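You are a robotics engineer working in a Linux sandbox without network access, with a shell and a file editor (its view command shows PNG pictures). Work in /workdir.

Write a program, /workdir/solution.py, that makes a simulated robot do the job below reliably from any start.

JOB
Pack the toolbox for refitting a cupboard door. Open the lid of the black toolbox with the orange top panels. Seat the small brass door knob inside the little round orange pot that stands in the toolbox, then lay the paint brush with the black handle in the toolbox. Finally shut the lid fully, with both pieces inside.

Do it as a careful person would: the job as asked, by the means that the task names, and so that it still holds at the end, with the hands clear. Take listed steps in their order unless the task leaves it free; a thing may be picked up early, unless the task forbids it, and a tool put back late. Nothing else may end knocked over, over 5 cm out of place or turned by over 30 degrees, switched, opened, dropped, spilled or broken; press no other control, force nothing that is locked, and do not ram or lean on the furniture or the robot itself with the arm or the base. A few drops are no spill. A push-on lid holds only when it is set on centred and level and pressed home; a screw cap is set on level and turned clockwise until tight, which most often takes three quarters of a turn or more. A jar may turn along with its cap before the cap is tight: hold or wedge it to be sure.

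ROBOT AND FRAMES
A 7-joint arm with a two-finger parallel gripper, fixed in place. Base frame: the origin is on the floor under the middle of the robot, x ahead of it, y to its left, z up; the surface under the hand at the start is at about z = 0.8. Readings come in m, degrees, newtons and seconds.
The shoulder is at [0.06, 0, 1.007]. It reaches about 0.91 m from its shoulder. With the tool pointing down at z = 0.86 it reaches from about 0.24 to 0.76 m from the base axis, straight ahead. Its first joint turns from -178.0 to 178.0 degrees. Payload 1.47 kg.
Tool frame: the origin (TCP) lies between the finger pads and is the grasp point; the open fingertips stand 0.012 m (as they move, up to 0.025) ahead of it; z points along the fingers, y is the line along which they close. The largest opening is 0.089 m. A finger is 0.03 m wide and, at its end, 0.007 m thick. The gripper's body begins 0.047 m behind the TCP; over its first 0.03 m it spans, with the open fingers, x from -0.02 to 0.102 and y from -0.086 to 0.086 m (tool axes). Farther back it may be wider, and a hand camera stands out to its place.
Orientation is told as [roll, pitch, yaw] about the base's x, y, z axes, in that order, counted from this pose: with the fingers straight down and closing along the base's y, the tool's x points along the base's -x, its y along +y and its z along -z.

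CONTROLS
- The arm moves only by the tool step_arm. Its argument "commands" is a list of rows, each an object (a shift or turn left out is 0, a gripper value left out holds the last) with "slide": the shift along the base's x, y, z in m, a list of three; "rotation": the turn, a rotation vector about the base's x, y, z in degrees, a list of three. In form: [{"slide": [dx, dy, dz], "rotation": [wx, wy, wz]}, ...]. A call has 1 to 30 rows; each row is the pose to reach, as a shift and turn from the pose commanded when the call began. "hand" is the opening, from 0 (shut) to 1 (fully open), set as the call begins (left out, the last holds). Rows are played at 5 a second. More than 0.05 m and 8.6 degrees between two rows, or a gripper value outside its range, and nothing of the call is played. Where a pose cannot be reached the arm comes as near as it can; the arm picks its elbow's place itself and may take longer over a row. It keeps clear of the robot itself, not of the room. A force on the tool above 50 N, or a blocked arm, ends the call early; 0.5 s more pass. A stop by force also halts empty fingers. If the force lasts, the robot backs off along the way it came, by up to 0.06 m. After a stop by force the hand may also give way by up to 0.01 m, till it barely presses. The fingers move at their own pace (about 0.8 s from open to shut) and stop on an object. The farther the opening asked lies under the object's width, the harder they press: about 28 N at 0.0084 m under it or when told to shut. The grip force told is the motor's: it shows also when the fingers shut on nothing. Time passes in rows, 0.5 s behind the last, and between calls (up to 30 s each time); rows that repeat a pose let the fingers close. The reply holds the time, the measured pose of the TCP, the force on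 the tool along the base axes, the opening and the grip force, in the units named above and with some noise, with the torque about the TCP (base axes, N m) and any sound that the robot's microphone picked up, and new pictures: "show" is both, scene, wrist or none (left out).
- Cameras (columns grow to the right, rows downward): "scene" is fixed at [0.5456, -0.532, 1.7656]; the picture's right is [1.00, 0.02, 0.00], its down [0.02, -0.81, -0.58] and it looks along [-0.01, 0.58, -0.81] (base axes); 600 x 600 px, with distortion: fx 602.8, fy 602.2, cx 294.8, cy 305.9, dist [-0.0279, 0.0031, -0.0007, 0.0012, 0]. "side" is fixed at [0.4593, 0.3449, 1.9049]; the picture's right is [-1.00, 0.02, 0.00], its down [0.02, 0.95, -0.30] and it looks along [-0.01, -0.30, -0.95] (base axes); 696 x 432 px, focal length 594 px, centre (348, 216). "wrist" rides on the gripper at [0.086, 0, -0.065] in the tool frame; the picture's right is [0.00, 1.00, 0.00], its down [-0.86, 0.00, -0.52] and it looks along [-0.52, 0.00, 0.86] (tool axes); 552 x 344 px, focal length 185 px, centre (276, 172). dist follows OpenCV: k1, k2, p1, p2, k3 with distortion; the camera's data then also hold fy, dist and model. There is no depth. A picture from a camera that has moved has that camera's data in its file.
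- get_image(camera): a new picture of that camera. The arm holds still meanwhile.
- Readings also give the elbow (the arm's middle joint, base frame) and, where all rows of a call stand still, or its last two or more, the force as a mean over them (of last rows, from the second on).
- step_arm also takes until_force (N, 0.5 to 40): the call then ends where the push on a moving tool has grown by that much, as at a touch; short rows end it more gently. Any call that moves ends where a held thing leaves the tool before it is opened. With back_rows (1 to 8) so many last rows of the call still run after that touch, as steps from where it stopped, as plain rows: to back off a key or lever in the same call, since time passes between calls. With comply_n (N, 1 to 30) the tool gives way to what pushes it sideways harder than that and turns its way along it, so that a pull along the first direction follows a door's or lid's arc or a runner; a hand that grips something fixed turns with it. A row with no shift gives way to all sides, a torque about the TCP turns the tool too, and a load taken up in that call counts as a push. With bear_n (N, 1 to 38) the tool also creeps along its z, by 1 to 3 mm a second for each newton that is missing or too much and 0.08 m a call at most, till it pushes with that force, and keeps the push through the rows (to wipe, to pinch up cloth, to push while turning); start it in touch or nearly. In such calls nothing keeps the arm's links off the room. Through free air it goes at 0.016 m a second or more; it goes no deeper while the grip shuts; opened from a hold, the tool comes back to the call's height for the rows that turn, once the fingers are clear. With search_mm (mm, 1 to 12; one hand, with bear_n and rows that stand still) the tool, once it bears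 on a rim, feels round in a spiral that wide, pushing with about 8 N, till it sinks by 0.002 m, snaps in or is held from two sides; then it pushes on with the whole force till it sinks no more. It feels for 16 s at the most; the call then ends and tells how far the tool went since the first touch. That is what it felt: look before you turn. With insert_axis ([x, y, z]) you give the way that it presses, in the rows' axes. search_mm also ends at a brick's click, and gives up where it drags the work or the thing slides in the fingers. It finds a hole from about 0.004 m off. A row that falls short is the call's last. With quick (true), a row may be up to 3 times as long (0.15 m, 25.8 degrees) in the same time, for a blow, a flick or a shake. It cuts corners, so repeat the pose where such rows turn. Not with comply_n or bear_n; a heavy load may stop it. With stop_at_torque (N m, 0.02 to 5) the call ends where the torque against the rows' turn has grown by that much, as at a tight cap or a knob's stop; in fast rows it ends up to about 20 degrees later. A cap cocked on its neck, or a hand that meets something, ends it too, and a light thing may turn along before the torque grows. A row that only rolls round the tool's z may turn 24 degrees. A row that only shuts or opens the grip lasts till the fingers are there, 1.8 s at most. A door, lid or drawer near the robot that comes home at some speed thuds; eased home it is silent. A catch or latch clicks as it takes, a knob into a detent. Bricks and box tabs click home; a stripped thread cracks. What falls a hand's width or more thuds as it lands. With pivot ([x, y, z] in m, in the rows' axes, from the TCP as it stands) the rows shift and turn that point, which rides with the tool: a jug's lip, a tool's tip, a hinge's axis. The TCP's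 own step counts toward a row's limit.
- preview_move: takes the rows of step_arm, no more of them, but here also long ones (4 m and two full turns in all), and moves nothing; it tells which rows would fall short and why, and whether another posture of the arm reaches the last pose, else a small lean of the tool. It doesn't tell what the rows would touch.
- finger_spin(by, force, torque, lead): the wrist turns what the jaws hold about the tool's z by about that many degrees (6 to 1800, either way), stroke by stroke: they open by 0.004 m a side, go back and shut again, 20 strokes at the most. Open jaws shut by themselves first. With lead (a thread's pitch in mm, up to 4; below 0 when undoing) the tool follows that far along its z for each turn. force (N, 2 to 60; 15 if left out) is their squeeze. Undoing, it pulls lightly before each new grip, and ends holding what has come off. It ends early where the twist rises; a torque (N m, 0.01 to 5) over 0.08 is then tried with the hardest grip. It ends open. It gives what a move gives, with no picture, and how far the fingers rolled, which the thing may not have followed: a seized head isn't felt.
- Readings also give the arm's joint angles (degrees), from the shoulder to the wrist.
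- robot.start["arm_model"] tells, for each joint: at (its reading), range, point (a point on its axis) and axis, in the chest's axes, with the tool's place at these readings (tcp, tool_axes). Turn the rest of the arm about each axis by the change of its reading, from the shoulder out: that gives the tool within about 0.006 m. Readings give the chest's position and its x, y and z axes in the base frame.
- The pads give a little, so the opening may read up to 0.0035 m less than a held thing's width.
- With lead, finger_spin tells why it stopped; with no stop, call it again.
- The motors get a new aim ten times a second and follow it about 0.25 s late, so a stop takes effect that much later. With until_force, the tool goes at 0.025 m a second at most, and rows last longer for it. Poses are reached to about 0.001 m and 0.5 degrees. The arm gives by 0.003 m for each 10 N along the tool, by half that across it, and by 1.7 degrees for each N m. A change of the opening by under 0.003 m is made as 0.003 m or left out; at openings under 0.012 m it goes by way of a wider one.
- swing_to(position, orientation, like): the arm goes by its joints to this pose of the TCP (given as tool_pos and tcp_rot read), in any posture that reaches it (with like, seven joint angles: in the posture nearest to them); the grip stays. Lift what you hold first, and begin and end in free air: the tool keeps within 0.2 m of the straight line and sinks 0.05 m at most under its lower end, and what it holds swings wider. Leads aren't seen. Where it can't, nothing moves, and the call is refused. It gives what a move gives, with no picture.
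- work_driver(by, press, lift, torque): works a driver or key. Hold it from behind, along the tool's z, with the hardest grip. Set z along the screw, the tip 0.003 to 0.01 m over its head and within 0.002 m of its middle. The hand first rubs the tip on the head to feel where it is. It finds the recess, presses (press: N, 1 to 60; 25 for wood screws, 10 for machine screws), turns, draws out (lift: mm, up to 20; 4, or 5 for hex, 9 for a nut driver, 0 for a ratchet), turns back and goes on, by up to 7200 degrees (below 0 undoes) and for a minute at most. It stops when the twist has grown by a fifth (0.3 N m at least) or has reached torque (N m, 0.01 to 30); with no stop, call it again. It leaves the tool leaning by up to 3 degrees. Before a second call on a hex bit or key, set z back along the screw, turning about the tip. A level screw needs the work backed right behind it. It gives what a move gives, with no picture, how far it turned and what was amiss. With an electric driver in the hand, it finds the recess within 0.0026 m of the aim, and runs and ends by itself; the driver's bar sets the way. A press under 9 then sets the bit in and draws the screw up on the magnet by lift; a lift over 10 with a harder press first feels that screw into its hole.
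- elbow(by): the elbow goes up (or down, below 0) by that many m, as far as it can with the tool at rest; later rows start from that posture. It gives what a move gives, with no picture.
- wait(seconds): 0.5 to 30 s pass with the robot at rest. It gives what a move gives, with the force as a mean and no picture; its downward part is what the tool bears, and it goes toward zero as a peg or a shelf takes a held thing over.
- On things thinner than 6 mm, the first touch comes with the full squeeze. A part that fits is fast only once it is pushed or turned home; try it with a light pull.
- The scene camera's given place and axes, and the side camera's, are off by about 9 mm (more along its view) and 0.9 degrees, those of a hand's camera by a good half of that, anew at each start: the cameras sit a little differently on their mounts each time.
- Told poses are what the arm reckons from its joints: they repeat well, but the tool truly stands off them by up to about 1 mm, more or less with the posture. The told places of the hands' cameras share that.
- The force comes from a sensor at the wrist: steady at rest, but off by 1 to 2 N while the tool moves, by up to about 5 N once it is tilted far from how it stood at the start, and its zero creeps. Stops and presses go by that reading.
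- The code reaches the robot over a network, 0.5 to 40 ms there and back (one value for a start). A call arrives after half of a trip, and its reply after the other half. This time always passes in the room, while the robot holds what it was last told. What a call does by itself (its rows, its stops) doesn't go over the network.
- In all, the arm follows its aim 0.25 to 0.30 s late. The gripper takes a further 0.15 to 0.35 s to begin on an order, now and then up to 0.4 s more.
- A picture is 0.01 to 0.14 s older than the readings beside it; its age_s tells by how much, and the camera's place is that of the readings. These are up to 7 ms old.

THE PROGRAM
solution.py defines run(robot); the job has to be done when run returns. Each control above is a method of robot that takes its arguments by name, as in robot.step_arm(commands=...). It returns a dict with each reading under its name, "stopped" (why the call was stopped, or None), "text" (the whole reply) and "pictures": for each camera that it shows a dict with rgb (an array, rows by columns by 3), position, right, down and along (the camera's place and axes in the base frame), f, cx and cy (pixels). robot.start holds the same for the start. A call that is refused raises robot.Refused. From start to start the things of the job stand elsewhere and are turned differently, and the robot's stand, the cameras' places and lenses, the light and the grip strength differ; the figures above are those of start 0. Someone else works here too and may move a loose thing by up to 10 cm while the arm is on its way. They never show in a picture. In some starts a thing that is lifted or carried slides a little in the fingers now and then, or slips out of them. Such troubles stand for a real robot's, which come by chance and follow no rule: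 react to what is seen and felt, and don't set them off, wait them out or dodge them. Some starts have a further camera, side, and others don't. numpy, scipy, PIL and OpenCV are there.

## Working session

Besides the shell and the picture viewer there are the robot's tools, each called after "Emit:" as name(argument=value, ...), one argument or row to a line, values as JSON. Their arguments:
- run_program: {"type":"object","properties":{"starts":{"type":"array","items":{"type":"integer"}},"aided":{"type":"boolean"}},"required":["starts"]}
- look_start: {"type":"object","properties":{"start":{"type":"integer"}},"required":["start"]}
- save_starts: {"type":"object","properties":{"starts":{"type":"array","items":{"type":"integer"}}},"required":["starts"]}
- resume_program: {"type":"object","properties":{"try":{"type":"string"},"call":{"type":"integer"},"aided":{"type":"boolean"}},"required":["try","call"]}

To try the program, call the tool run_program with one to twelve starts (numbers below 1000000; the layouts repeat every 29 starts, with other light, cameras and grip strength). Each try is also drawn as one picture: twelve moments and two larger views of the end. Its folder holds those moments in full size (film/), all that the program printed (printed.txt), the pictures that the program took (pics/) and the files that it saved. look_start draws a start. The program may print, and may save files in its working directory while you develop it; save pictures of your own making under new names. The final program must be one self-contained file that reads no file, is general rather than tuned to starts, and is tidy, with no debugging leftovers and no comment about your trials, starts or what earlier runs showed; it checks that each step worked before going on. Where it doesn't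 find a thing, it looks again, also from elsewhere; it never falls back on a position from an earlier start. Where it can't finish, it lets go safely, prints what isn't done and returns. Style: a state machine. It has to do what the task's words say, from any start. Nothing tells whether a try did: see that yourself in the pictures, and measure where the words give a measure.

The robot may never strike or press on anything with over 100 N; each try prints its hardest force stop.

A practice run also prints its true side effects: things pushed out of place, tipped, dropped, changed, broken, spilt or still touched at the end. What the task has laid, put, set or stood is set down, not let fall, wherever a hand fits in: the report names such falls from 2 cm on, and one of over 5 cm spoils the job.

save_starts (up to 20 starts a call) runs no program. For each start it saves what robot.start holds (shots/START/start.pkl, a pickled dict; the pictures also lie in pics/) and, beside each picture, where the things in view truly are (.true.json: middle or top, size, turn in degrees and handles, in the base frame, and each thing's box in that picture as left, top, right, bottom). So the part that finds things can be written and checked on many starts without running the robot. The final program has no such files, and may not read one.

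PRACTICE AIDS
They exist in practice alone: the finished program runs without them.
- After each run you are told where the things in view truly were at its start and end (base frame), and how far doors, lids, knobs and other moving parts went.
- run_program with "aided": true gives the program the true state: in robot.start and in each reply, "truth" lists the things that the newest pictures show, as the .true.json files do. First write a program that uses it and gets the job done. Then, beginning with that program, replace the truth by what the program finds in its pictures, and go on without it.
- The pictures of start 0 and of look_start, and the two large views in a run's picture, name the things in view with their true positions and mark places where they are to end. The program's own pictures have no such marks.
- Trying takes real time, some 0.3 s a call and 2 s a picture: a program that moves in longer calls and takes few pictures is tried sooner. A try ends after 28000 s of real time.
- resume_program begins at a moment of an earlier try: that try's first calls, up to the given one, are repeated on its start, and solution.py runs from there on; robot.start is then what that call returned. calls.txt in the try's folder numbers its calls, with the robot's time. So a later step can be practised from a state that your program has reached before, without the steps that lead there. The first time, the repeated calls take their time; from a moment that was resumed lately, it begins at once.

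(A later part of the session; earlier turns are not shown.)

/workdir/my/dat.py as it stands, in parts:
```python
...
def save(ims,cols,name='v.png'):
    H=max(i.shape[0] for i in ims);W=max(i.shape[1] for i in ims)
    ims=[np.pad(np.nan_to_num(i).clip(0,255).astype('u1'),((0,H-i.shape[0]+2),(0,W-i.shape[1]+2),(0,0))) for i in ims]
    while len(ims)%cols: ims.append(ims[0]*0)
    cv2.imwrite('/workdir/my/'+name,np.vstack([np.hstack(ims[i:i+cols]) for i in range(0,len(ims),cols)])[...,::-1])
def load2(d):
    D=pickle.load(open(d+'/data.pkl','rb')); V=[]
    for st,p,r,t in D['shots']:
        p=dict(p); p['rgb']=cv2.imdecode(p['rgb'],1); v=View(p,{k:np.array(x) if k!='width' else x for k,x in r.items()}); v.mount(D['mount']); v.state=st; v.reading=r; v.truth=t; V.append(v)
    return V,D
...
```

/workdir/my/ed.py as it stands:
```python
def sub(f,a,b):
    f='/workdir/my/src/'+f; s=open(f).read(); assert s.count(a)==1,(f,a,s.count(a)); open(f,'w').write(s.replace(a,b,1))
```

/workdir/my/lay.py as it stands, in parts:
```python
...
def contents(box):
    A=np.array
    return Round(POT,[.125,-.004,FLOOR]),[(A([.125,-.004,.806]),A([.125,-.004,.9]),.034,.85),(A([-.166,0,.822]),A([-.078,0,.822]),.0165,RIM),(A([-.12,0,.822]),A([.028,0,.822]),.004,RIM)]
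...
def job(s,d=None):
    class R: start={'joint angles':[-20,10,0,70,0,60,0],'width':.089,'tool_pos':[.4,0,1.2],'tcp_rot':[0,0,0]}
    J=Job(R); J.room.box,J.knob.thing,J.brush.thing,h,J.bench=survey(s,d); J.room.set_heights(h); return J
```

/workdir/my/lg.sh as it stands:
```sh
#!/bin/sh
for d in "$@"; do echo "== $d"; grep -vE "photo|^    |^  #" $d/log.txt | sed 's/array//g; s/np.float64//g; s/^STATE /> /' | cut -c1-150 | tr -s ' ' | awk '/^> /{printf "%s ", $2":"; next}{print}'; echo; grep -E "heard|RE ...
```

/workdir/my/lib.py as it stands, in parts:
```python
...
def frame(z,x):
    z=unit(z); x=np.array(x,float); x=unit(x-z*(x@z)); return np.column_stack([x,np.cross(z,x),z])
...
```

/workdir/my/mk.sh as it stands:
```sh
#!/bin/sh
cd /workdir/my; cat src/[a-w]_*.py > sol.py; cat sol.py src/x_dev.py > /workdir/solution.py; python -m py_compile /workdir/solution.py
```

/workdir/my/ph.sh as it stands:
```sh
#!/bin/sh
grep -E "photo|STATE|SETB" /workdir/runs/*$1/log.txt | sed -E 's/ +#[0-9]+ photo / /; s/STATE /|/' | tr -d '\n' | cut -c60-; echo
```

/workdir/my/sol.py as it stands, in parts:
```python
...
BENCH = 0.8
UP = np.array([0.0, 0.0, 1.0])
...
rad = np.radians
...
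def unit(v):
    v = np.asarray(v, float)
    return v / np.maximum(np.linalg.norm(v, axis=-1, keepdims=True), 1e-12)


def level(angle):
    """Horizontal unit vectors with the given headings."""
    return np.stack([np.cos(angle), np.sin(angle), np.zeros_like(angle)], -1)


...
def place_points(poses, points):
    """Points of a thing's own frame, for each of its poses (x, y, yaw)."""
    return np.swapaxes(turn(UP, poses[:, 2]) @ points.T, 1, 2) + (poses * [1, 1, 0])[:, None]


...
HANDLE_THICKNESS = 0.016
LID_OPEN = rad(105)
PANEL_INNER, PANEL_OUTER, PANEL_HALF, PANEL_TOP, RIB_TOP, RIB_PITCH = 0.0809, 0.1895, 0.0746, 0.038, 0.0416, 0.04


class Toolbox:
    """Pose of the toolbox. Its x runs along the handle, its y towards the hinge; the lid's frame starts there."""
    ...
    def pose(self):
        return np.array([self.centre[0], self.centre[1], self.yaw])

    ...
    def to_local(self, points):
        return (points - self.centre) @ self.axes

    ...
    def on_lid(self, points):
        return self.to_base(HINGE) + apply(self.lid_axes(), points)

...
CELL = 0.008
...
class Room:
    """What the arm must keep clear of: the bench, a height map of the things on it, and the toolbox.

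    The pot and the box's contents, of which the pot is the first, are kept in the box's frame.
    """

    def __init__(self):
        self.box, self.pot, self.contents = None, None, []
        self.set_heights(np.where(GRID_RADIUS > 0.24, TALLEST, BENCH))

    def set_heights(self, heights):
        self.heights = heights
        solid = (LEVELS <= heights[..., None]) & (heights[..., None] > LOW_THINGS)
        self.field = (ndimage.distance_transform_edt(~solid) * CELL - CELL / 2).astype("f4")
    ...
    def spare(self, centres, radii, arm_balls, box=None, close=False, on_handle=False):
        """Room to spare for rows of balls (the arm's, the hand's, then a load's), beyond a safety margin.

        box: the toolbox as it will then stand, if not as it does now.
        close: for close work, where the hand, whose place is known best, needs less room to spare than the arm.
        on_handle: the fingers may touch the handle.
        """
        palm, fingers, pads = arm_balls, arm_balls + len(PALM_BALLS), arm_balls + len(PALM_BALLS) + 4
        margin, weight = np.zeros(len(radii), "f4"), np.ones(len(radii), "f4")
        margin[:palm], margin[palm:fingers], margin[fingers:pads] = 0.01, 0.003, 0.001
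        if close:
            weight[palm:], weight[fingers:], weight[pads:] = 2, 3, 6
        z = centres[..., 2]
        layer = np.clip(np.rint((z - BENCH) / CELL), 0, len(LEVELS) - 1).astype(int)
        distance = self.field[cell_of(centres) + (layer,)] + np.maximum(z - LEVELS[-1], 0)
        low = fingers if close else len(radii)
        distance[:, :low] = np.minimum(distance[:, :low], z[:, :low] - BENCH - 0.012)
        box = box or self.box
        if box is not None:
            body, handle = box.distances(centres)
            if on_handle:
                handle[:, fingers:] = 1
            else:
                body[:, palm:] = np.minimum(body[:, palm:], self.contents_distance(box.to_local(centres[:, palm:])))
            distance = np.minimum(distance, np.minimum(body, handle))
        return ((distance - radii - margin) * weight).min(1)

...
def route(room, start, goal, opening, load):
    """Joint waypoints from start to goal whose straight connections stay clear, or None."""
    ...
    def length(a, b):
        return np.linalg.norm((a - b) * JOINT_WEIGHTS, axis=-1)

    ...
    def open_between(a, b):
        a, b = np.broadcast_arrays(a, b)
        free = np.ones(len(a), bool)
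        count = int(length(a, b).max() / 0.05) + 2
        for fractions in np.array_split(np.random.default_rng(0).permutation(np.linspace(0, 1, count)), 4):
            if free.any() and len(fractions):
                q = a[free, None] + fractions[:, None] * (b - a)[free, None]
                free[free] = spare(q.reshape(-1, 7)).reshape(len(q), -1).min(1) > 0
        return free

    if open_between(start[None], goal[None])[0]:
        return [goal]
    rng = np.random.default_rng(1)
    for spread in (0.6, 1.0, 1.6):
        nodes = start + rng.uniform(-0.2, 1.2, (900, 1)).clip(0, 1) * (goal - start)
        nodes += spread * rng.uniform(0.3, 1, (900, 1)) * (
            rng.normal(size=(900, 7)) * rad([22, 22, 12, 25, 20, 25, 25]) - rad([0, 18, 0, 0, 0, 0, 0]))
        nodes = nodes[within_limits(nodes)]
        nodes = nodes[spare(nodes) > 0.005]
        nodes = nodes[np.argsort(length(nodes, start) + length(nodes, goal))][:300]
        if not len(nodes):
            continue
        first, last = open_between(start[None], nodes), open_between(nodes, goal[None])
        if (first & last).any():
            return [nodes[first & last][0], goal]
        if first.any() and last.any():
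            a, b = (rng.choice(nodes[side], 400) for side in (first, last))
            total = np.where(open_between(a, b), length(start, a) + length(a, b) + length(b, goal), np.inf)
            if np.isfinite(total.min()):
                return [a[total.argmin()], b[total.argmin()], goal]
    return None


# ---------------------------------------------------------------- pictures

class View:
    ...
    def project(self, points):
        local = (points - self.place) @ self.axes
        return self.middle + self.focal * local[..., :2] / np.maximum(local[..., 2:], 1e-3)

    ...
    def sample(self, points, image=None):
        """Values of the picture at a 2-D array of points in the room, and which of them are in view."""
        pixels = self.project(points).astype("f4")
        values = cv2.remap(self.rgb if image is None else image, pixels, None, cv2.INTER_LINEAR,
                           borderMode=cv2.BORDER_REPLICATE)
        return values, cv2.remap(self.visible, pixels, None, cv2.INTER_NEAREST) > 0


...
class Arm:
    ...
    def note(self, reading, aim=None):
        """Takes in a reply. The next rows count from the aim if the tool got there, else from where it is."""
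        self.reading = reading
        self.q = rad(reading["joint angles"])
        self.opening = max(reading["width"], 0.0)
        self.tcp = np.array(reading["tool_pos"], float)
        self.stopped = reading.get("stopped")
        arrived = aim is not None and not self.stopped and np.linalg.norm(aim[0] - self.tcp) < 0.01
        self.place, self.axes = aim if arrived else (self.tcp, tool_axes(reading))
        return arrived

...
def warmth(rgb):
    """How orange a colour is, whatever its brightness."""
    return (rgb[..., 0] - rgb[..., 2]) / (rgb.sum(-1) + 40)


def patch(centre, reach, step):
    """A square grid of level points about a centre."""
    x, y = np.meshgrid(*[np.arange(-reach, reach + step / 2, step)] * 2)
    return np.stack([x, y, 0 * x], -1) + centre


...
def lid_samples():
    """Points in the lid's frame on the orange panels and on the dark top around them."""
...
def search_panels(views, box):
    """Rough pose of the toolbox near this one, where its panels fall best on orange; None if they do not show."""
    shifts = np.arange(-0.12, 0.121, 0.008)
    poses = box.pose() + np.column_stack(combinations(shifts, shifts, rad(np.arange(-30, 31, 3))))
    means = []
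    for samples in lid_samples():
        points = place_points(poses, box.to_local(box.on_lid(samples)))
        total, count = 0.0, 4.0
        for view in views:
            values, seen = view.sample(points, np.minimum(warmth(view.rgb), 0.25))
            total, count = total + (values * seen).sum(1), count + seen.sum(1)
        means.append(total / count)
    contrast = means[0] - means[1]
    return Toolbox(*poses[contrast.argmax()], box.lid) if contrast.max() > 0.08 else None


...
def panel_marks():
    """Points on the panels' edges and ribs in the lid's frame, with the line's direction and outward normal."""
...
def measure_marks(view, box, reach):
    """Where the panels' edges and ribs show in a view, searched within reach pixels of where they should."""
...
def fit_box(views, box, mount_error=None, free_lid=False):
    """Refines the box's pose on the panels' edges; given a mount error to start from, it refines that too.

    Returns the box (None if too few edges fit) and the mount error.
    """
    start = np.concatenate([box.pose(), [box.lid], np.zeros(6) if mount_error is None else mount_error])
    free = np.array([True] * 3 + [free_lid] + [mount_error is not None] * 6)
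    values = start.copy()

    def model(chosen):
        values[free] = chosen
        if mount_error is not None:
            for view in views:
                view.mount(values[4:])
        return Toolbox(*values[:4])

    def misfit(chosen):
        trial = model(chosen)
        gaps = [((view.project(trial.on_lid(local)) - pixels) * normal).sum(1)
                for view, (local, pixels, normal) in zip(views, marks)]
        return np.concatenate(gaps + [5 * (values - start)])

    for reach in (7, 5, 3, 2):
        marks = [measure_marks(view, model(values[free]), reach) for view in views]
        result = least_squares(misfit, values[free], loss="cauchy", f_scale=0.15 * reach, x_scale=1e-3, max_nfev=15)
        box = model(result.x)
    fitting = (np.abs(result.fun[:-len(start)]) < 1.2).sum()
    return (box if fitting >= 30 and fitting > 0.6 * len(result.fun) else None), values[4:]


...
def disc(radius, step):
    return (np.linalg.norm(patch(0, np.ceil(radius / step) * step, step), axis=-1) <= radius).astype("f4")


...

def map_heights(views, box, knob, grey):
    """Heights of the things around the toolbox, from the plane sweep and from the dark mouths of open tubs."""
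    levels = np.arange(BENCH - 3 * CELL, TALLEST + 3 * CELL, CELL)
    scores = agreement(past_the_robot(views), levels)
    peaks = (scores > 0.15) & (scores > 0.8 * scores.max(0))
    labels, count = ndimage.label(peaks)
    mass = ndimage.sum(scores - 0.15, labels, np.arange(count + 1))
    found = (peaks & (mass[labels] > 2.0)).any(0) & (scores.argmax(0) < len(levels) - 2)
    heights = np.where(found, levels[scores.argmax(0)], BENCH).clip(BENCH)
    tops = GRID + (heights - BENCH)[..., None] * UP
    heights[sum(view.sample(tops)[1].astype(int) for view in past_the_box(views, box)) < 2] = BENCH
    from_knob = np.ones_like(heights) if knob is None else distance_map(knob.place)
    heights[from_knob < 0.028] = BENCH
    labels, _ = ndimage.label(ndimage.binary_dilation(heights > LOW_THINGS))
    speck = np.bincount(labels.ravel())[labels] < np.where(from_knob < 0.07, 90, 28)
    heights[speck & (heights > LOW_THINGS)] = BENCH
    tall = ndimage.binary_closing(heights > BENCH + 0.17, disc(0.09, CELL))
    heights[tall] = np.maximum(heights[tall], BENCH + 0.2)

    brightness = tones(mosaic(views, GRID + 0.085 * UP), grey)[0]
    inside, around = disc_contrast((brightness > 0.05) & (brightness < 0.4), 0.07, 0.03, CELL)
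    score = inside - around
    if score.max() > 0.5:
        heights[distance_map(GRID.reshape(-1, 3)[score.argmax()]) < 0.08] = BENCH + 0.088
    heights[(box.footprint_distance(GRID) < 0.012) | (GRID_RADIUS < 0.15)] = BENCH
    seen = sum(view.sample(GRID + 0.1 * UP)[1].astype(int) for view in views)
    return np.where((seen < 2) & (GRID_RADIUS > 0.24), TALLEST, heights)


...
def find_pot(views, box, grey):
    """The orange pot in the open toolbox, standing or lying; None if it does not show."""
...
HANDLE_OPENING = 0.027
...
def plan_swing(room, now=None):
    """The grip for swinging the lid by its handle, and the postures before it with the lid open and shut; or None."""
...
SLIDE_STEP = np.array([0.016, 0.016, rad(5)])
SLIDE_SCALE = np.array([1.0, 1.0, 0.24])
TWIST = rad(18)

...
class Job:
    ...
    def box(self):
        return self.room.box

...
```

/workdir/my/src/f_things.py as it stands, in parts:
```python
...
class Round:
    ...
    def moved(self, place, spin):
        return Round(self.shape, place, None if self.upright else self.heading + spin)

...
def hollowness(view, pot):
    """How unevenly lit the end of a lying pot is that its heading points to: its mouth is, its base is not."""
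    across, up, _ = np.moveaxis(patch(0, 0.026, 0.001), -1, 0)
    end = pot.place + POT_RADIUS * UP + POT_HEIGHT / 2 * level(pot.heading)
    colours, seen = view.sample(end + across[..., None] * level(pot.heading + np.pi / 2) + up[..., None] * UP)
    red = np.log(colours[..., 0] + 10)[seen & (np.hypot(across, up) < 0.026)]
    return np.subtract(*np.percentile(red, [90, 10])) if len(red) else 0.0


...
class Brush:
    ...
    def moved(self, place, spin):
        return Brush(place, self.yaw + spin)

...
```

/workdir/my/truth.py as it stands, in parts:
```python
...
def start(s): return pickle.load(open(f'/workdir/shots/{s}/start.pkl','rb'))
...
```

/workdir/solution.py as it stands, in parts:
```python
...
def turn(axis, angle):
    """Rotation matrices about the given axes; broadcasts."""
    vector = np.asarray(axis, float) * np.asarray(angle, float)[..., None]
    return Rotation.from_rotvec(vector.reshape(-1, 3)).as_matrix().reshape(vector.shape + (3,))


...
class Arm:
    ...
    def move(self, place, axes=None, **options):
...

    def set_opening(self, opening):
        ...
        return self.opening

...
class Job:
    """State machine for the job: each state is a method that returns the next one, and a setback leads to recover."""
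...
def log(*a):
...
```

View /workdir/my/v.png

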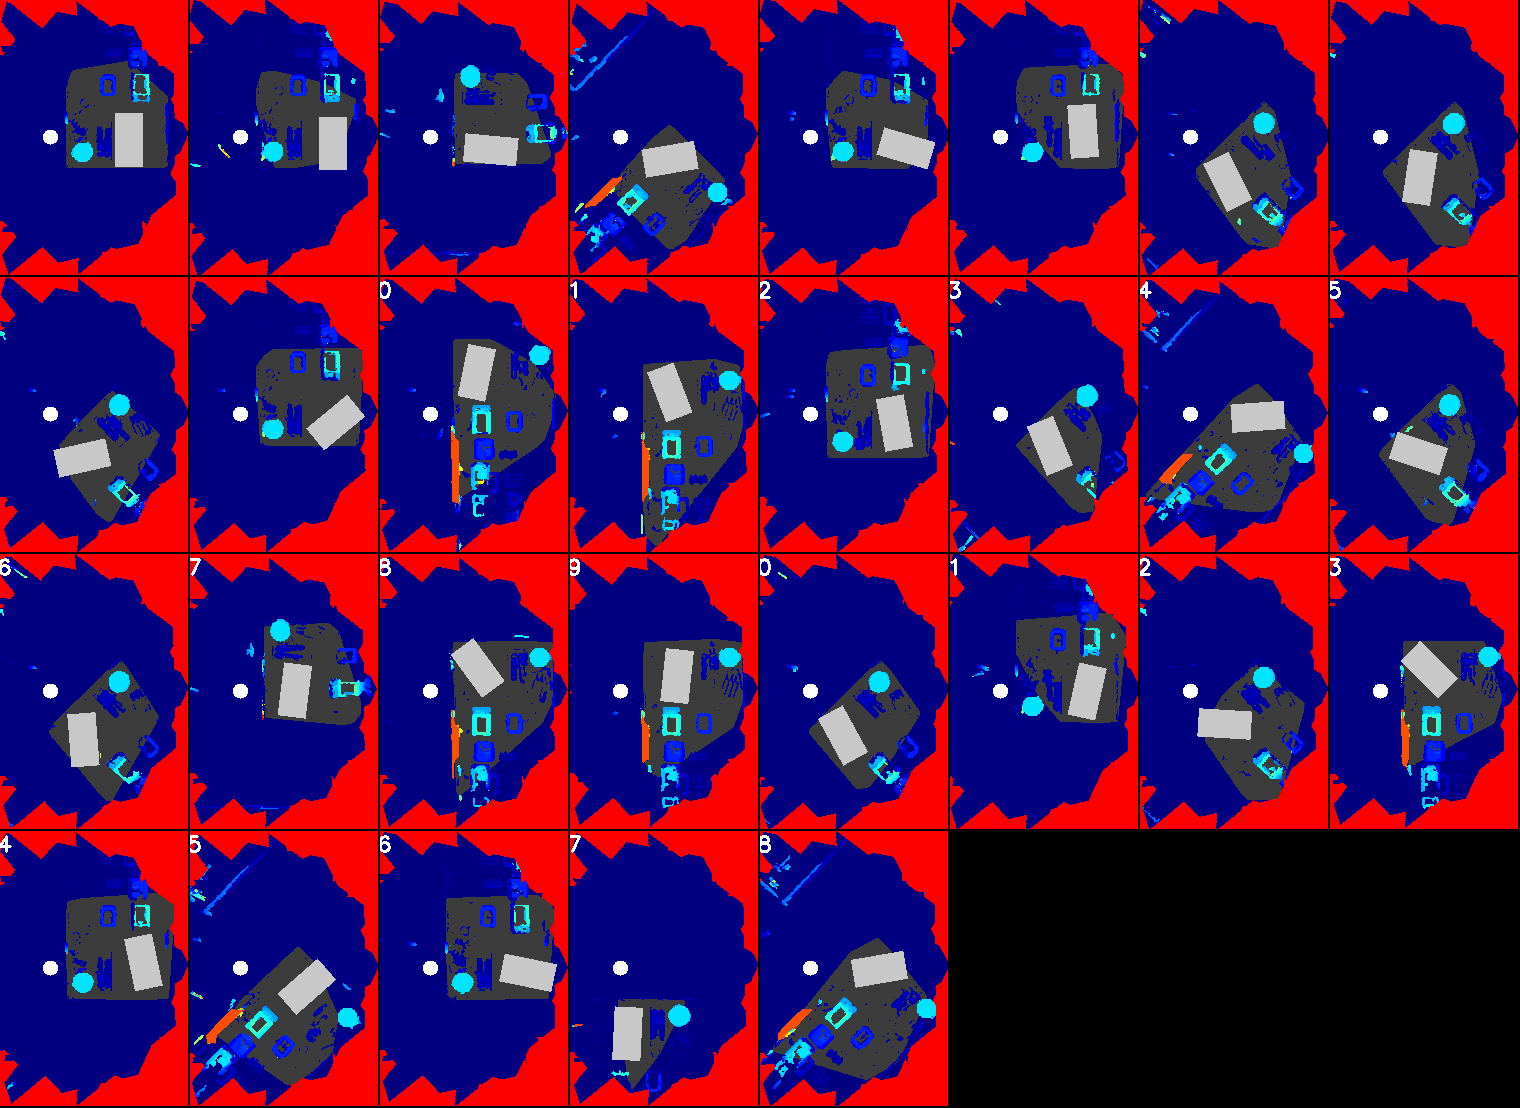

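```bash
cd /workdir/my; grep -n "photo 63" /workdir/runs/022_start134/log.txt; cut -c1-170 /workdir/runs/022_start134/log.txt | sed -n '/photo 63/,$p' | head -120
```

```text
206:  #237 photo 63
  #237 photo 63
pot [ 0.124 -0.003  0.806] True share 2.4803608e-19 brush False
STATE fetch
STATE fetch
  #240 photo 64
search the brush [ 0.604 -0.164  0.8  ] (array([ 0.604, -0.163,  0.8  ]), None)
  #242 t383 step_arm 1 {'hand': 0.382} [ 0.621 -0.205  0.918] w0.0338 F [0.  0.4 0. ] 
  #243 photo 65
pick the brush [ 0.618 -0.199  0.828] pitch/roll [10.  0.] cost 0.6 0 [0. 0. 0.]
  #244 t387 step_arm 3 {'until_force': 6} [ 0.618 -0.198  0.828] w0.0338 F [0.3 0.1 0.1] 
  #245 t389 step_arm 1 {'hand': 0.0} [ 0.618 -0.198  0.829] w0.0201 F [ 0.2 -0.1  0.2] 
  #246 t390 step_arm 6 {} [ 0.62  -0.205  0.917] w0.0201 F [ 0.  -0.4 -1.1] 
STATE stow
stow None the brush [-0.025  0.048  3.019] [ 9.7 14. ] cost 0.7
  #250 t403 step_arm 4 {'until_force': 8} [0.398 0.172 0.874] w0.0201 F [ 0.  -0.2 -0.8] 
  #251 t406 step_arm 13 {'until_force': 4} [0.398 0.172 0.84 ] w0.0201 F [ 0.4  0.  -0.7] stopped in row 13: the force on the tool changed by as much as was asked; the co
  #252 t407 wait 0 {'seconds': 0.8} [0.398 0.172 0.84 ] w0.0201 F [ 0.1 -0.3  0. ] 
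short of place [-0.     0.     0.001]
  #253 t409 step_arm 1 {'hand': 0.293} [0.398 0.172 0.84 ] w0.0262 F [ 0.5 -0.2 -0.1] 
  #254 t410 step_arm 5 {} [0.399 0.172 0.984] w0.0262 F [0.4 0.4 0.3] 
STATE inspect
  #256 t413 step_arm 1 {'hand': 1.0} [0.466 0.174 1.02 ] w0.0889 F [ 0.2 -0.3 -0.2] 
  #257 photo 66
  #259 photo 67
pot [ 0.128 -0.004  0.806] True share 5.1399214e-19 brush True
STATE shut_lid
grip [  0.   0.  15. -25.  45.]
  #260 t416 step_arm 1 {'hand': 0.303} [0.359 0.319 1.02 ] w0.0270 F [ 0.3  0.  -0.2] 
STATE locate_box
  #266 t427 step_arm 1 {'hand': 1.0} [ 0.119 -0.13   1.065] w0.0889 F [-2.8 -0.9 -0.4] 
  #267 photo 68
  #269 photo 69
located (array([ 0.154, -0.188,  0.126]), np.float64(105.64796794033705))
STATE shut_lid
grip [  0. 180.   0.   0.  35.]
  #270 t430 step_arm 1 {'hand': 0.303} [ 0.152 -0.158  1.029] w0.0270 F [-2.5 -0.7 -0.1] 
  #273 photo 70
  #274 t437 step_arm 2 {'until_force': 10} [ 0.43  -0.156  1.046] w0.0270 F [-2.5 -0.9 -0.3] 
  #275 t439 step_arm 1 {'hand': 0.124} [ 0.43  -0.157  1.046] w0.0106 F [-2.5 -0.5 -0.4] 
  #276 t440 step_arm 1 {'hand': 0.303} [ 0.43  -0.157  1.046] w0.0270 F [-2.7 -0.3 -0.4] 
  #277 t441 step_arm 2 {} [ 0.406 -0.179  1.058] w0.0270 F [-2.9 -0.5 -0.5] 
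STATE locate_box
  #279 t446 step_arm 1 {'hand': 1.0} [ 0.341 -0.24   1.128] w0.0889 F [-2.3 -0.3 -0.2] 
  #280 photo 71
  #282 photo 72
located (array([ 0.002, -0.028, -0.119]), np.float64(105.2530530435389))
STATE shut_lid
grip [  0. 180.   0.   0.  35.]
  #283 t449 step_arm 1 {'hand': 0.303} [ 0.372 -0.292  1.083] w0.0274 F [-2.6 -0.7  0. ] 
  #287 photo 73
  #288 t455 step_arm 1 {} [ 0.389 -0.184  1.058] w0.0274 F [-2.8 -0.9 -0.3] 
STATE locate_box
  #291 t461 step_arm 1 {'hand': 1.0} [ 0.308 -0.254  1.098] w0.0889 F [-2.3 -0.5 -0.4] 
  #292 photo 74
  #294 photo 75
located None
  #298 photo 76
  #300 photo 77
located None
SETBACK locate_box the toolbox does not show where it was
STATE recover
STATE inspect
  #302 photo 78
  #304 photo 79
  #307 photo 80
  #310 photo 81
STATE locate_box
  #314 photo 82
  #316 photo 83
located None
  #320 photo 84
  #322 photo 85
located None
SETBACK locate_box the toolbox does not show where it was
STATE recover
STATE inspect
  #324 photo 86
  #326 photo 87
  #329 photo 88
  #332 photo 89
STATE locate_box
  #336 photo 90
  #338 photo 91
located None
  #342 photo 92
  #344 photo 93
located None
SETBACK locate_box the toolbox does not show where it was
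STATE recover
STATE inspect
  #346 photo 94
  #348 photo 95
  #351 photo 96
  #354 photo 97
STATE locate_box
  #358 photo 98
  #360 photo 99
located (array([-0.165,  0.217,  0.009]), np.float64(105.16410417234977))
STATE inspect
  #364 photo 100
  #366 photo 101
pot [ 0.119 -0.012  0.806] True share 1.6062254e-19 brush True
STATE shut_lid
grip [  0.   0.  15. -25.  45.]
  #367 t552 step_arm 1 {'hand': 0.303} [0.438 0.231 1.02 ] w0.0277 F [0.1 0.1 0.2] 
  #372 photo 102
  #373 t562 step_arm 2 {'until_force': 10} [0.255 0.049 1.048] w0.0277 F [-2.5 -0.5 -0.4] 
  #374 t563 step_arm 1 {'hand': 0.124} [0.255 0.049 1.049] w0.0163 F [-2.1 -0.1  2.7] 
  #375 t577 step_arm 30 {'until_force': 22} [0.452 0.197 0.988] w0.0156 F [4.6 0.9 1. ] 
  #376 t579 step_arm 1 {'hand': 0.303} [0.453 0.197 0.987] w0.0274 F [-0.8  0.1  0.1] 
  #377 t580 step_arm 2 {} [0.444 0.181 1.018] w0.0274 F [-0.1  0.2  0.3] 
STATE locate_box
  #382 t588 step_arm 1 {'hand': 1.0} [0.365 0.177 1.141] w0.0889 F [-0.2  0.2 -0.2] 
  #383 photo 103
  #385 photo 104
located (array([ 0.001,  0.001, -0.012]), np.float64(-0.010249494220521587))
STATE finish
```

```bash
cd /workdir/my; cat /workdir/runs/022_start134/printed.txt | tail -12; cat > t48.py <<'E'
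from dat import *
V,D=load2('/workdir/runs/022_start134')
true=Toolbox(*D['home'],LID_OPEN)
ims=[]
for pair,b0 in (((68,69),true),((71,72),Toolbox(*true.pose()+[.154,-.188,.126],LID_OPEN))):
    views=[V[i] for i in pair]
    s=search_panels(views,b0); f=fit_box(views,s,free_lid=True)[0]
    print(s.pose()-true.pose(), f and f.pose()-true.pose())
    for v in views:
        im=v.rgb.astype('u1').copy()
        for b,col in ((true,(0,255,0)),(f,(255,0,0))):
            for u in v.project(b.on_lid(panel_marks()[0])): cv2.circle(im,tuple(int(a) for a in u.clip(-999,999)),1,col,-1)
        ims.append(im)
        print([len(measure_marks(v,b,2)[0]) for b in (true,f)])
save(ims,2)
E
python t48.py
```

```text
fetch: the fingers did not get hold of the knob
fetch: the fingers did not get hold of the knob
fetch: the fingers did not get hold of the knob
fetch: the fingers did not get hold of the knob
shut_lid: no clear route for the arm
shut_lid: the fingers missed the handle
shut_lid: the handle is not where it was
locate_box: the toolbox does not show where it was
locate_box: the toolbox does not show where it was
locate_box: the toolbox does not show where it was
Not done: the knob is not packed.
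935 s real, 590 sim
[ 0.096  -0.12    0.5236] [ 0.1539 -0.1883  0.1264]
[37, 54]
[38, 40]
[ 0.154  -0.236   0.0213] [ 0.1559 -0.2164  0.0076]
[40, 52]
[27, 41]
```

View /workdir/my/v.png

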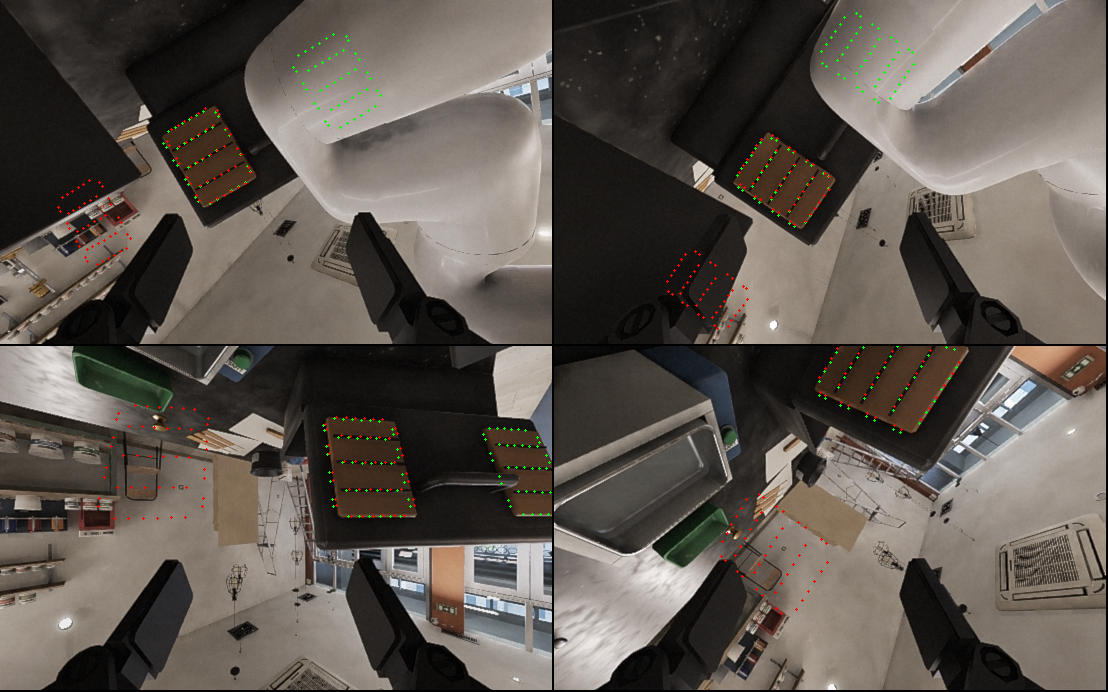

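```bash
cd /workdir/my; rm -rf src_v3; cp -r src src_v3; cat > e1.py <<'E'
from ed import sub
sub('d_box.py','''    means = []
    for samples in lid_samples():
        points = place_points(poses, box.to_local(box.on_lid(samples)))
        total, count = 0.0, 4.0
        for view in views:
            values, seen = view.sample(points, np.minimum(warmth(view.rgb), 0.25))
            total, count = total + (values * seen).sum(1), count + seen.sum(1)
        means.append(total / count)
    contrast = means[0] - means[1]
    return Toolbox(*poses[contrast.argmax()], box.lid) if contrast.max() > 0.08 else None
''','''    contrast = -0.1 * np.linalg.norm((poses - box.pose()) * SLIDE_SCALE, axis=1)
    for sign, samples in zip((1, -1), lid_samples()):
        points = place_points(poses, box.to_local(box.on_lid(samples)))
        for view in views:
            values, seen = view.sample(points, np.minimum(warmth(view.rgb), 0.25))
            contrast += sign * (values * seen).mean(1) / len(views)
    return Toolbox(*poses[contrast.argmax()], box.lid) if contrast.max() > 0.04 else None
''')
sub('d_box.py','''    return (box if fitting >= 30 and fitting > 0.6 * len(result.fun) else None), values[4:]''',
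'''    good = fitting >= 30 and fitting > 0.6 * len(result.fun) and np.linalg.norm(values[:2] - start[:2]) < 0.04
    return (box if good else None), values[4:]''')
sub('h_plan.py','''SLIDE_SCALE = np.array([1.0, 1.0, 0.24])
''','')
sub('b_world.py','''LID_OPEN = rad(105)
''','''LID_OPEN = rad(105)
SLIDE_SCALE = np.array([1.0, 1.0, 0.24])
''')
sub('e_room.py','''    tall = ndimage.binary_closing(heights > BENCH + 0.17, disc(0.09, CELL))
    heights[tall] = np.maximum(heights[tall], BENCH + 0.2)
''','''    heights = np.maximum(heights, BENCH + 0.2 * whole_boards(heights > BENCH + 0.17))
''')
sub('e_room.py','''def map_heights(views''','''def whole_boards(tall):
    """A tall dark board shows only in patches: joins these, and squares off and enlarges the long ones."""
    tall = ndimage.binary_closing(tall, disc(0.09, CELL)).astype("u1")
    for outline in cv2.findContours(tall, cv2.RETR_EXTERNAL, cv2.CHAIN_APPROX_SIMPLE)[0]:
        middle, size, angle = cv2.minAreaRect(outline)
        if max(size) * CELL > 0.15:
            size = size + np.where(np.equal(size, max(size)), 0.16, 0.05) / CELL
            cv2.fillConvexPoly(tall, np.rint(cv2.boxPoints((middle, tuple(size), angle))).astype("i4"), 1)
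    return tall


def map_heights(views''')
sub('b_world.py','''        self.box, self.pot, self.contents = None, None, []
''','''        self.box, self.pot, self.contents, self.doubt = None, None, [], 0.0
''')
sub('b_world.py','''        low = fingers if close else len(radii)
''','''        distance[:, :palm] -= self.doubt
        low = fingers if close else len(radii)
''')
sub('b_world.py','''    The pot and the box's contents, of which the pot is the first, are kept in the box's frame.
''','''    The pot and the box's contents, of which the pot is the first, are kept in the box's frame.
    doubt is how much farther the arm's links keep from mapped things, once they have met something.
''')
sub('c_arm.py','''        self.stopped = reading.get("stopped")
''','''        self.stopped = reading.get("stopped")
        if self.stopped and "blocked" in self.stopped:
            self.room.doubt = min(self.room.doubt + 0.02, 0.04)
''')
sub('b_world.py','''    rng = np.random.default_rng(1)
    for spread in (0.6, 1.0, 1.6):''','''    rng, trees = np.random.default_rng(1), [[[start]], [[goal]]]
    for spread in (0.6, 1.0, 1.6, 1.0, 1.6, 2.2, 1.0, 2.2):''')
sub('b_world.py','''        nodes = nodes[np.argsort(length(nodes, start) + length(nodes, goal))][:300]
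        if not len(nodes):
            continue
        first, last = open_between(start[None], nodes), open_between(nodes, goal[None])
        if (first & last).any():
            return [nodes[first & last][0], goal]
        if first.any() and last.any():
            a, b = (rng.choice(nodes[side], 400) for side in (first, last))
            total = np.where(open_between(a, b), length(start, a) + length(a, b) + length(b, goal), np.inf)
            if np.isfinite(total.min()):
                return [a[total.argmin()], b[total.argmin()], goal]
    return None
''','''        if not len(nodes):
            continue
        for chains in trees:
            tips = np.array([chain[-1] for chain in chains])
            parents = np.where(open_between(tips[:1], nodes), 0, length(nodes[:, None], tips).argmin(1))
            linked = parents == 0 if len(tips) == 1 else open_between(tips[parents], nodes)
            chains += [chains[parent] + [node] for parent, node in zip(parents[linked], nodes[linked])]
        a, b = (np.array([chain[-1] for chain in chains]) for chains in trees)
        nearest = length(a[:, None], b).argmin(1)
        joined = [np.array(trees[0][i] + trees[1][nearest[i]][::-1]) for i in np.flatnonzero(open_between(a, b[nearest]))]
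        if joined:
            path = min(joined, key=lambda points: length(points[1:], points[:-1]).sum())
            return list(path[1:][length(path[1:], path[:-1]) > 0])
    return None
''')
sub('b_world.py','''            parents = np.where(open_between(tips[:1], nodes), 0, length(nodes[:, None], tips).argmin(1))
            linked = parents == 0 if len(tips) == 1 else open_between(tips[parents], nodes)
''','''            linked = open_between(tips[:1], nodes)
            parents = np.where(linked, 0, length(nodes[:, None], tips).argmin(1))
            linked[parents > 0] = open_between(tips[parents[parents > 0]], nodes[parents > 0])
''')
sub('b_world.py','''        count = int(length(a, b).max() / 0.05) + 2
''','''        count = int(length(a, b).max(initial=0) / 0.05) + 2
''')
E
PYTHONPATH=. python e1.py; ./mk.sh; cat > t49.py <<'E'
from lay import *
import sol
V,D=load2('/workdir/runs/022_start134')
true=Toolbox(*D['home'],LID_OPEN)
for pair in ((68,69),(71,72),(74,75),(82,83),(98,99)):
    views=[V[i] for i in pair]
    s=search_panels(views,true); f=s and fit_box(views,s,free_lid=True)[0]
    print(pair,s and s.pose()-true.pose(), f and f.pose()-true.pose())
J=job(18,'/workdir/runs/022_start134'); J.room.box=true; J.room.pot,J.room.contents=contents(true)
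for i in (67,66,63,101):
    q=rad(V[i].reading['joint angles']); g,a,b=plan_swing(J.room,q); t=time.time(); r=route(J.room,q,a,HANDLE_OPENING,None); print(i,r and np.degrees(r).round(0),time.time()-t)
E
rm /tmp/bench*.pkl; OMP_NUM_THREADS=1 python t49.py
```

```text
(68, 69) [0.008 0.008 0.   ] [ 0.002  -0.0007 -0.0334]
(71, 72) [0. 0. 0.] [ 0.0009 -0.0025 -0.0217]
(74, 75) [ 0.016   0.     -0.0524] [-0.0064  0.0003  0.009 ]
(82, 83) [ 0.    -0.008  0.   ] [-0.0071  0.0001  0.0099]
(98, 99) [0. 0. 0.] [-0.0087  0.0008  0.0167]
67 [[  -6.  -57.  -40.  143. -138.  -60.  -12.]
 [ -10.  -45.  -41.  141. -152.  -61.  -22.]
 [ -16.  -40.  -38.  154. -141.  -74.  -15.]] 0.36707353591918945
66 [[  -9.  -57.  -39.  143. -138.  -60.  -14.]
 [ -10.  -45.  -41.  141. -152.  -61.  -22.]
 [ -16.  -40.  -38.  154. -141.  -74.  -15.]] 0.30542850494384766
63 [[  -8.  -55.  -40.  141. -136.  -59.  -37.]
 [ -10.  -45.  -41.  141. -152.  -61.  -22.]
 [ -16.  -40.  -38.  154. -141.  -74.  -15.]] 0.4085555076599121
101 [[ -10.  -56.  -39.  142. -136.  -59.  -35.]
 [ -10.  -45.  -41.  141. -152.  -61.  -22.]
 [ -16.  -40.  -38.  154. -141.  -74.  -15.]] 0.3636622428894043
```

```bash
cd /workdir/my; time OMP_NUM_THREADS=1 python t28.py 2>&1 | sort -n
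```

```text
 0 slide 20 [112.   0.  90.]; open [np.float64(1.1), np.float64(0.5)];  18s
 1 slide 10 [ 0.  0. 45.]; open [np.float64(0.1), np.float64(0.9)];  23s
 2 open [np.float64(0.9), np.float64(0.4)];  14s
 3 open [np.float64(0.8), np.float64(1.6)];  14s
 4 open [np.float64(0.1), np.float64(0.6)];  14s
 5 slide 10 [ 80. -80.  45.]; open [np.float64(0.1), np.float64(0.9)];  25s
 6 open [np.float64(0.7), np.float64(0.6)];  15s
 7 open [np.float64(1.9), np.float64(0.5)];  15s
 8 slide 5 [ 16.   0. -20.]; open [np.float64(0.7), np.float64(0.4)];  21s
 9 open [None, np.float64(1.0)]; slide 9 [-32.  48. -40.]; open [np.float64(1.0), np.float64(0.5)];  42s
10 open [np.float64(0.4), np.float64(1.3)];  14s
11 park the knob (p54 r-12) (array([ 0.6 , -0.24]), np.float64(0.8)); park the brush (p10 r24) (array([ 0.7 , -0.09]), np.float64(1.4)); open [np.float64(0.1), np.float64(0.4)];  49s
12 slide 7 [ 64. -48.  30.]; open [np.float64(0.1), np.float64(0.9)];  23s
13 park the knob (p29 r0) (array([ 0.29, -0.31]), np.float64(1.9)); open [np.float64(0.1), np.float64(1.0)];  24s
14 open [np.float64(0.7), np.float64(1.6)];  13s
15 open [np.float64(0.2), np.float64(0.4)];  13s
16 open [np.float64(0.9), np.float64(0.6)];  13s
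17 slide 7 [-80. -96.  25.]; open [np.float64(1.4), np.float64(0.5)];  19s
18 park the brush (p20 r7) (array([ 0.7 , -0.09]), np.float64(1.1)); open [np.float64(2.8), np.float64(0.8)];  34s
19 park the brush (p-10 r-24) (array([ 0.75, -0.04]), np.float64(2.1)); open [np.float64(0.6), np.float64(0.6)];  35s
20 open [np.float64(0.7), np.float64(0.4)];  13s
21 slide 16 [ 48.   0. -75.]; open [np.float64(0.1), np.float64(0.6)];  18s
22 open [np.float64(1.3), np.float64(0.4)];  12s
23 slide 11 [-64.  16. -50.]; park the brush (p10 r8) (array([ 0.65, -0.07]), np.float64(1.4)); open [np.float64(0.4), np.float64(0.6)];  42s
24 slide 8 [  0. -96.  35.]; open [np.float64(0.1), np.float64(0.9)];  21s
25 open [np.float64(0.4), np.float64(1.5)];  13s
26 open [np.float64(0.1), np.float64(0.8)];  12s
27 again; slide 3 [ 16. -32.   0.]; open [np.float64(2.0), np.float64(1.4)];  23s
28 open [np.float64(1.1), np.float64(1.6)];  11s
real	6m11.121s
user	11m7.433s
sys	0m57.690s
```

```bash
cd /workdir/my; ./ph.sh 022_start176; ./lg.sh /workdir/runs/022_start176
```

```text
0|prepare|open_lid 21 22|inspect 23 24|fetch_pot 25 26|stow|inspect 27 28|fetch 29 30|stow 31|inspect 32 33|fetch 34 35|stow|inspect 36 37|shut_lid 38|locate_box 39 40|finish

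== /workdir/runs/022_start176
survey: prepare: direct the knob 0.8510324335970959
direct the brush 0.0
open_lid: grip [0. 0. 0. 0. 0.]
inspect: pot [0.117 0.062 0.806] False share 0.0 brush False
fetch_pot: hollow [(0.7855896949768066), (0.8558144569396973)] -153.64837573325553
stow: stow None the pot [14.243 44. ] cost 2.1
short of place [ 0. -0. -0.001]
inspect: pot [0.112 0.038 0.806] True share 0.0 brush False
fetch: search the knob [0.741 0.474 0.8 ] (([0.737, 0.47 , 0.8 ]), None)
pick the knob [0.729 0.468 0.844] pitch/roll [30. 0.] cost 0.8 [ 0. -0.001 0. ]
stow: stow [-0.002 0.003 0. ] the knob [20. 0.] cost 0.5
short of place [ 0. -0. -0.003]
inspect: pot [0.111 0.041 0.806] True share 1.0 brush False
fetch: search the brush [0.456 0.348 0.8 ] (([0.458, 0.346, 0.8 ]), None)
pick the brush [0.493 0.347 0.826] pitch/roll [0. 0.] cost 0.1 0 [0. 0. 0.]
stow: stow None the brush [-0.05 -0.028 -0.262] [0. 0.] cost 0.2
short of place [-0. 0.001 -0.001]
inspect: pot [0.108 0.039 0.806] True share 1.0 brush True
shut_lid: grip [0. 0. 0. 0. 0.]
locate_box: located (([ 0.01 , -0.003, -0.008]), (0.09537578442216209))
finish: 
  #80 swing_to REFUSED it found no way there; nothing moved
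```

```bash
cd /workdir/my; cat > t50.py <<'E'
from dat import *
V,D=load2('/workdir/runs/022_start176'); box=Toolbox(*D['home'],LID_OPEN)
pot=find_pot([V[23],V[24]],box,D['grey']); print(box.to_local(pot.place),np.degrees(pot.heading-box.yaw))
ims=[]
for i in (23,24,25,26):
    v=V[i]; u=v.project(pot.place+.03*UP).astype(int); im=np.pad(v.rgb,((70,70),(70,70),(0,0)))[u[1]:u[1]+140,u[0]:u[0]+140]
    ims.append(cv2.resize(im*1.5,None,fx=3,fy=3,interpolation=cv2.INTER_CUBIC))
save(ims,4)
print([t for t in V[23].truth if 'back' in t['name']])
E
python t50.py
```

```text
[0.1167 0.0621 0.806 ] -333.6483757332556
[{'name': 'back box', 'centre': [0.665, -0.049, 0.838], 'size': [0.068, 0.063, 0.044], 'yaw': 102.0, 'tilt': 89, 'foot_top_z': [0.794, 0.881]}]
```

View /workdir/my/v.png

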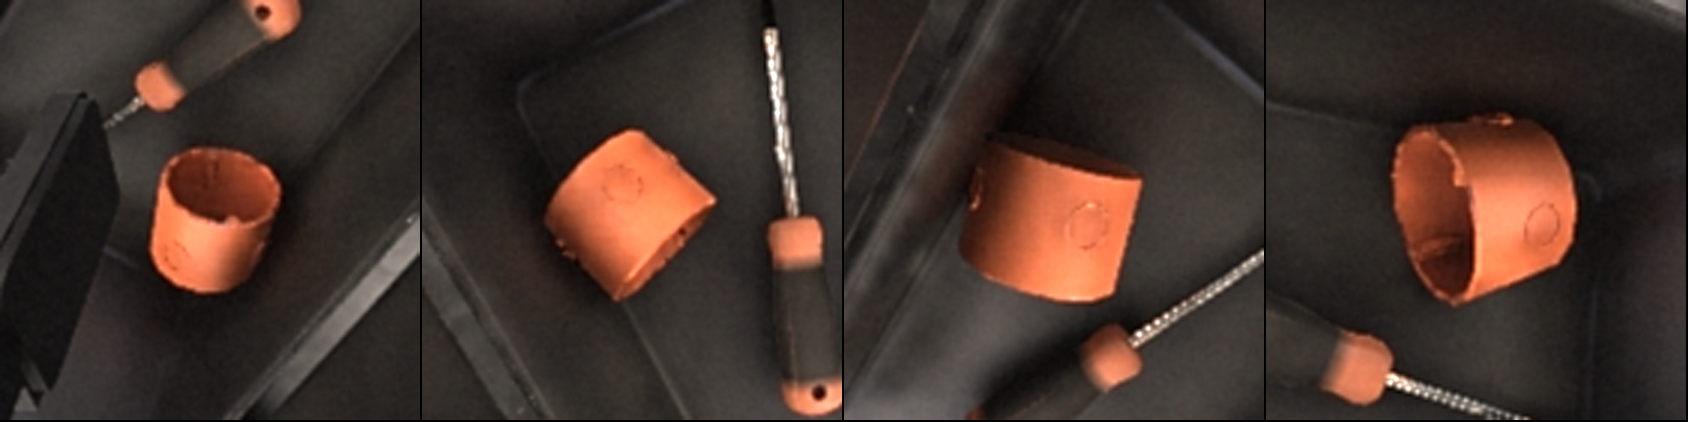

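```bash
cd /workdir/my; cat > e2.py <<'E'
from ed import sub
sub('f_things.py','''    """How unevenly lit the end of a lying pot is that its heading points to: its mouth is, its base is not."""
    across, up, _ = np.moveaxis(patch(0, 0.026, 0.001), -1, 0)''','''    """Evidence that a lying pot's heading points to its mouth, which is unevenly lit, and not to its flat base."""
    across, up, _ = np.moveaxis(patch(0, 0.026, 0.001), -1, 0)''')
sub('f_things.py','''    return np.subtract(*np.percentile(red, [90, 10])) if len(red) else 0.0
''','''    facing = max(unit(view.place - end) @ level(pot.heading), 0)
    return (np.subtract(*np.percentile(red, [90, 10])) - 0.45) * facing ** 2 if len(red) else 0.0
''')
E
PYTHONPATH=. python e2.py; ./mk.sh; cat > t50.py <<'E'
from dat import *
V,D=load2('/workdir/runs/022_start176'); box=Toolbox(*D['home'],LID_OPEN)
pot=find_pot([V[23],V[24]],box,D['grey'])
for i in (23,24,25,26):
    print(i,[(round(float(hollowness(V[i],e)),3),round(float(unit(V[i].place-e.place-.03*UP)@level(e.heading)),2)) for e in (pot,pot.moved(pot.place,np.pi))])
E
python t50.py
```

```text
23 [(0.0, -0.61), (0.03, 0.61)]
24 [(0.0, -0.19), (0.001, 0.19)]
25 [(0.008, 0.24), (0.0, -0.24)]
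26 [(0.0, -0.5), (0.074, 0.5)]
```

```bash
cd /workdir/my; cat > hook.py <<'E'

DROPPED=[]
_check=Job.check_hold
def check_hold(self):
    if self.piece is self.knob and self.box.lid and self.knob.fetches==1 and self not in DROPPED:
        DROPPED.append(self); log('HOOK drop'); self.arm.move(self.arm.place,self.arm.axes@turn([0,1,0],rad(-14))); self.arm.set_opening(0.045); self.arm.set_opening(0)
    _check(self)
Job.check_hold=check_hold
E
./mk.sh; cat hook.py >> /workdir/solution.py
```

```text
(no output)
```

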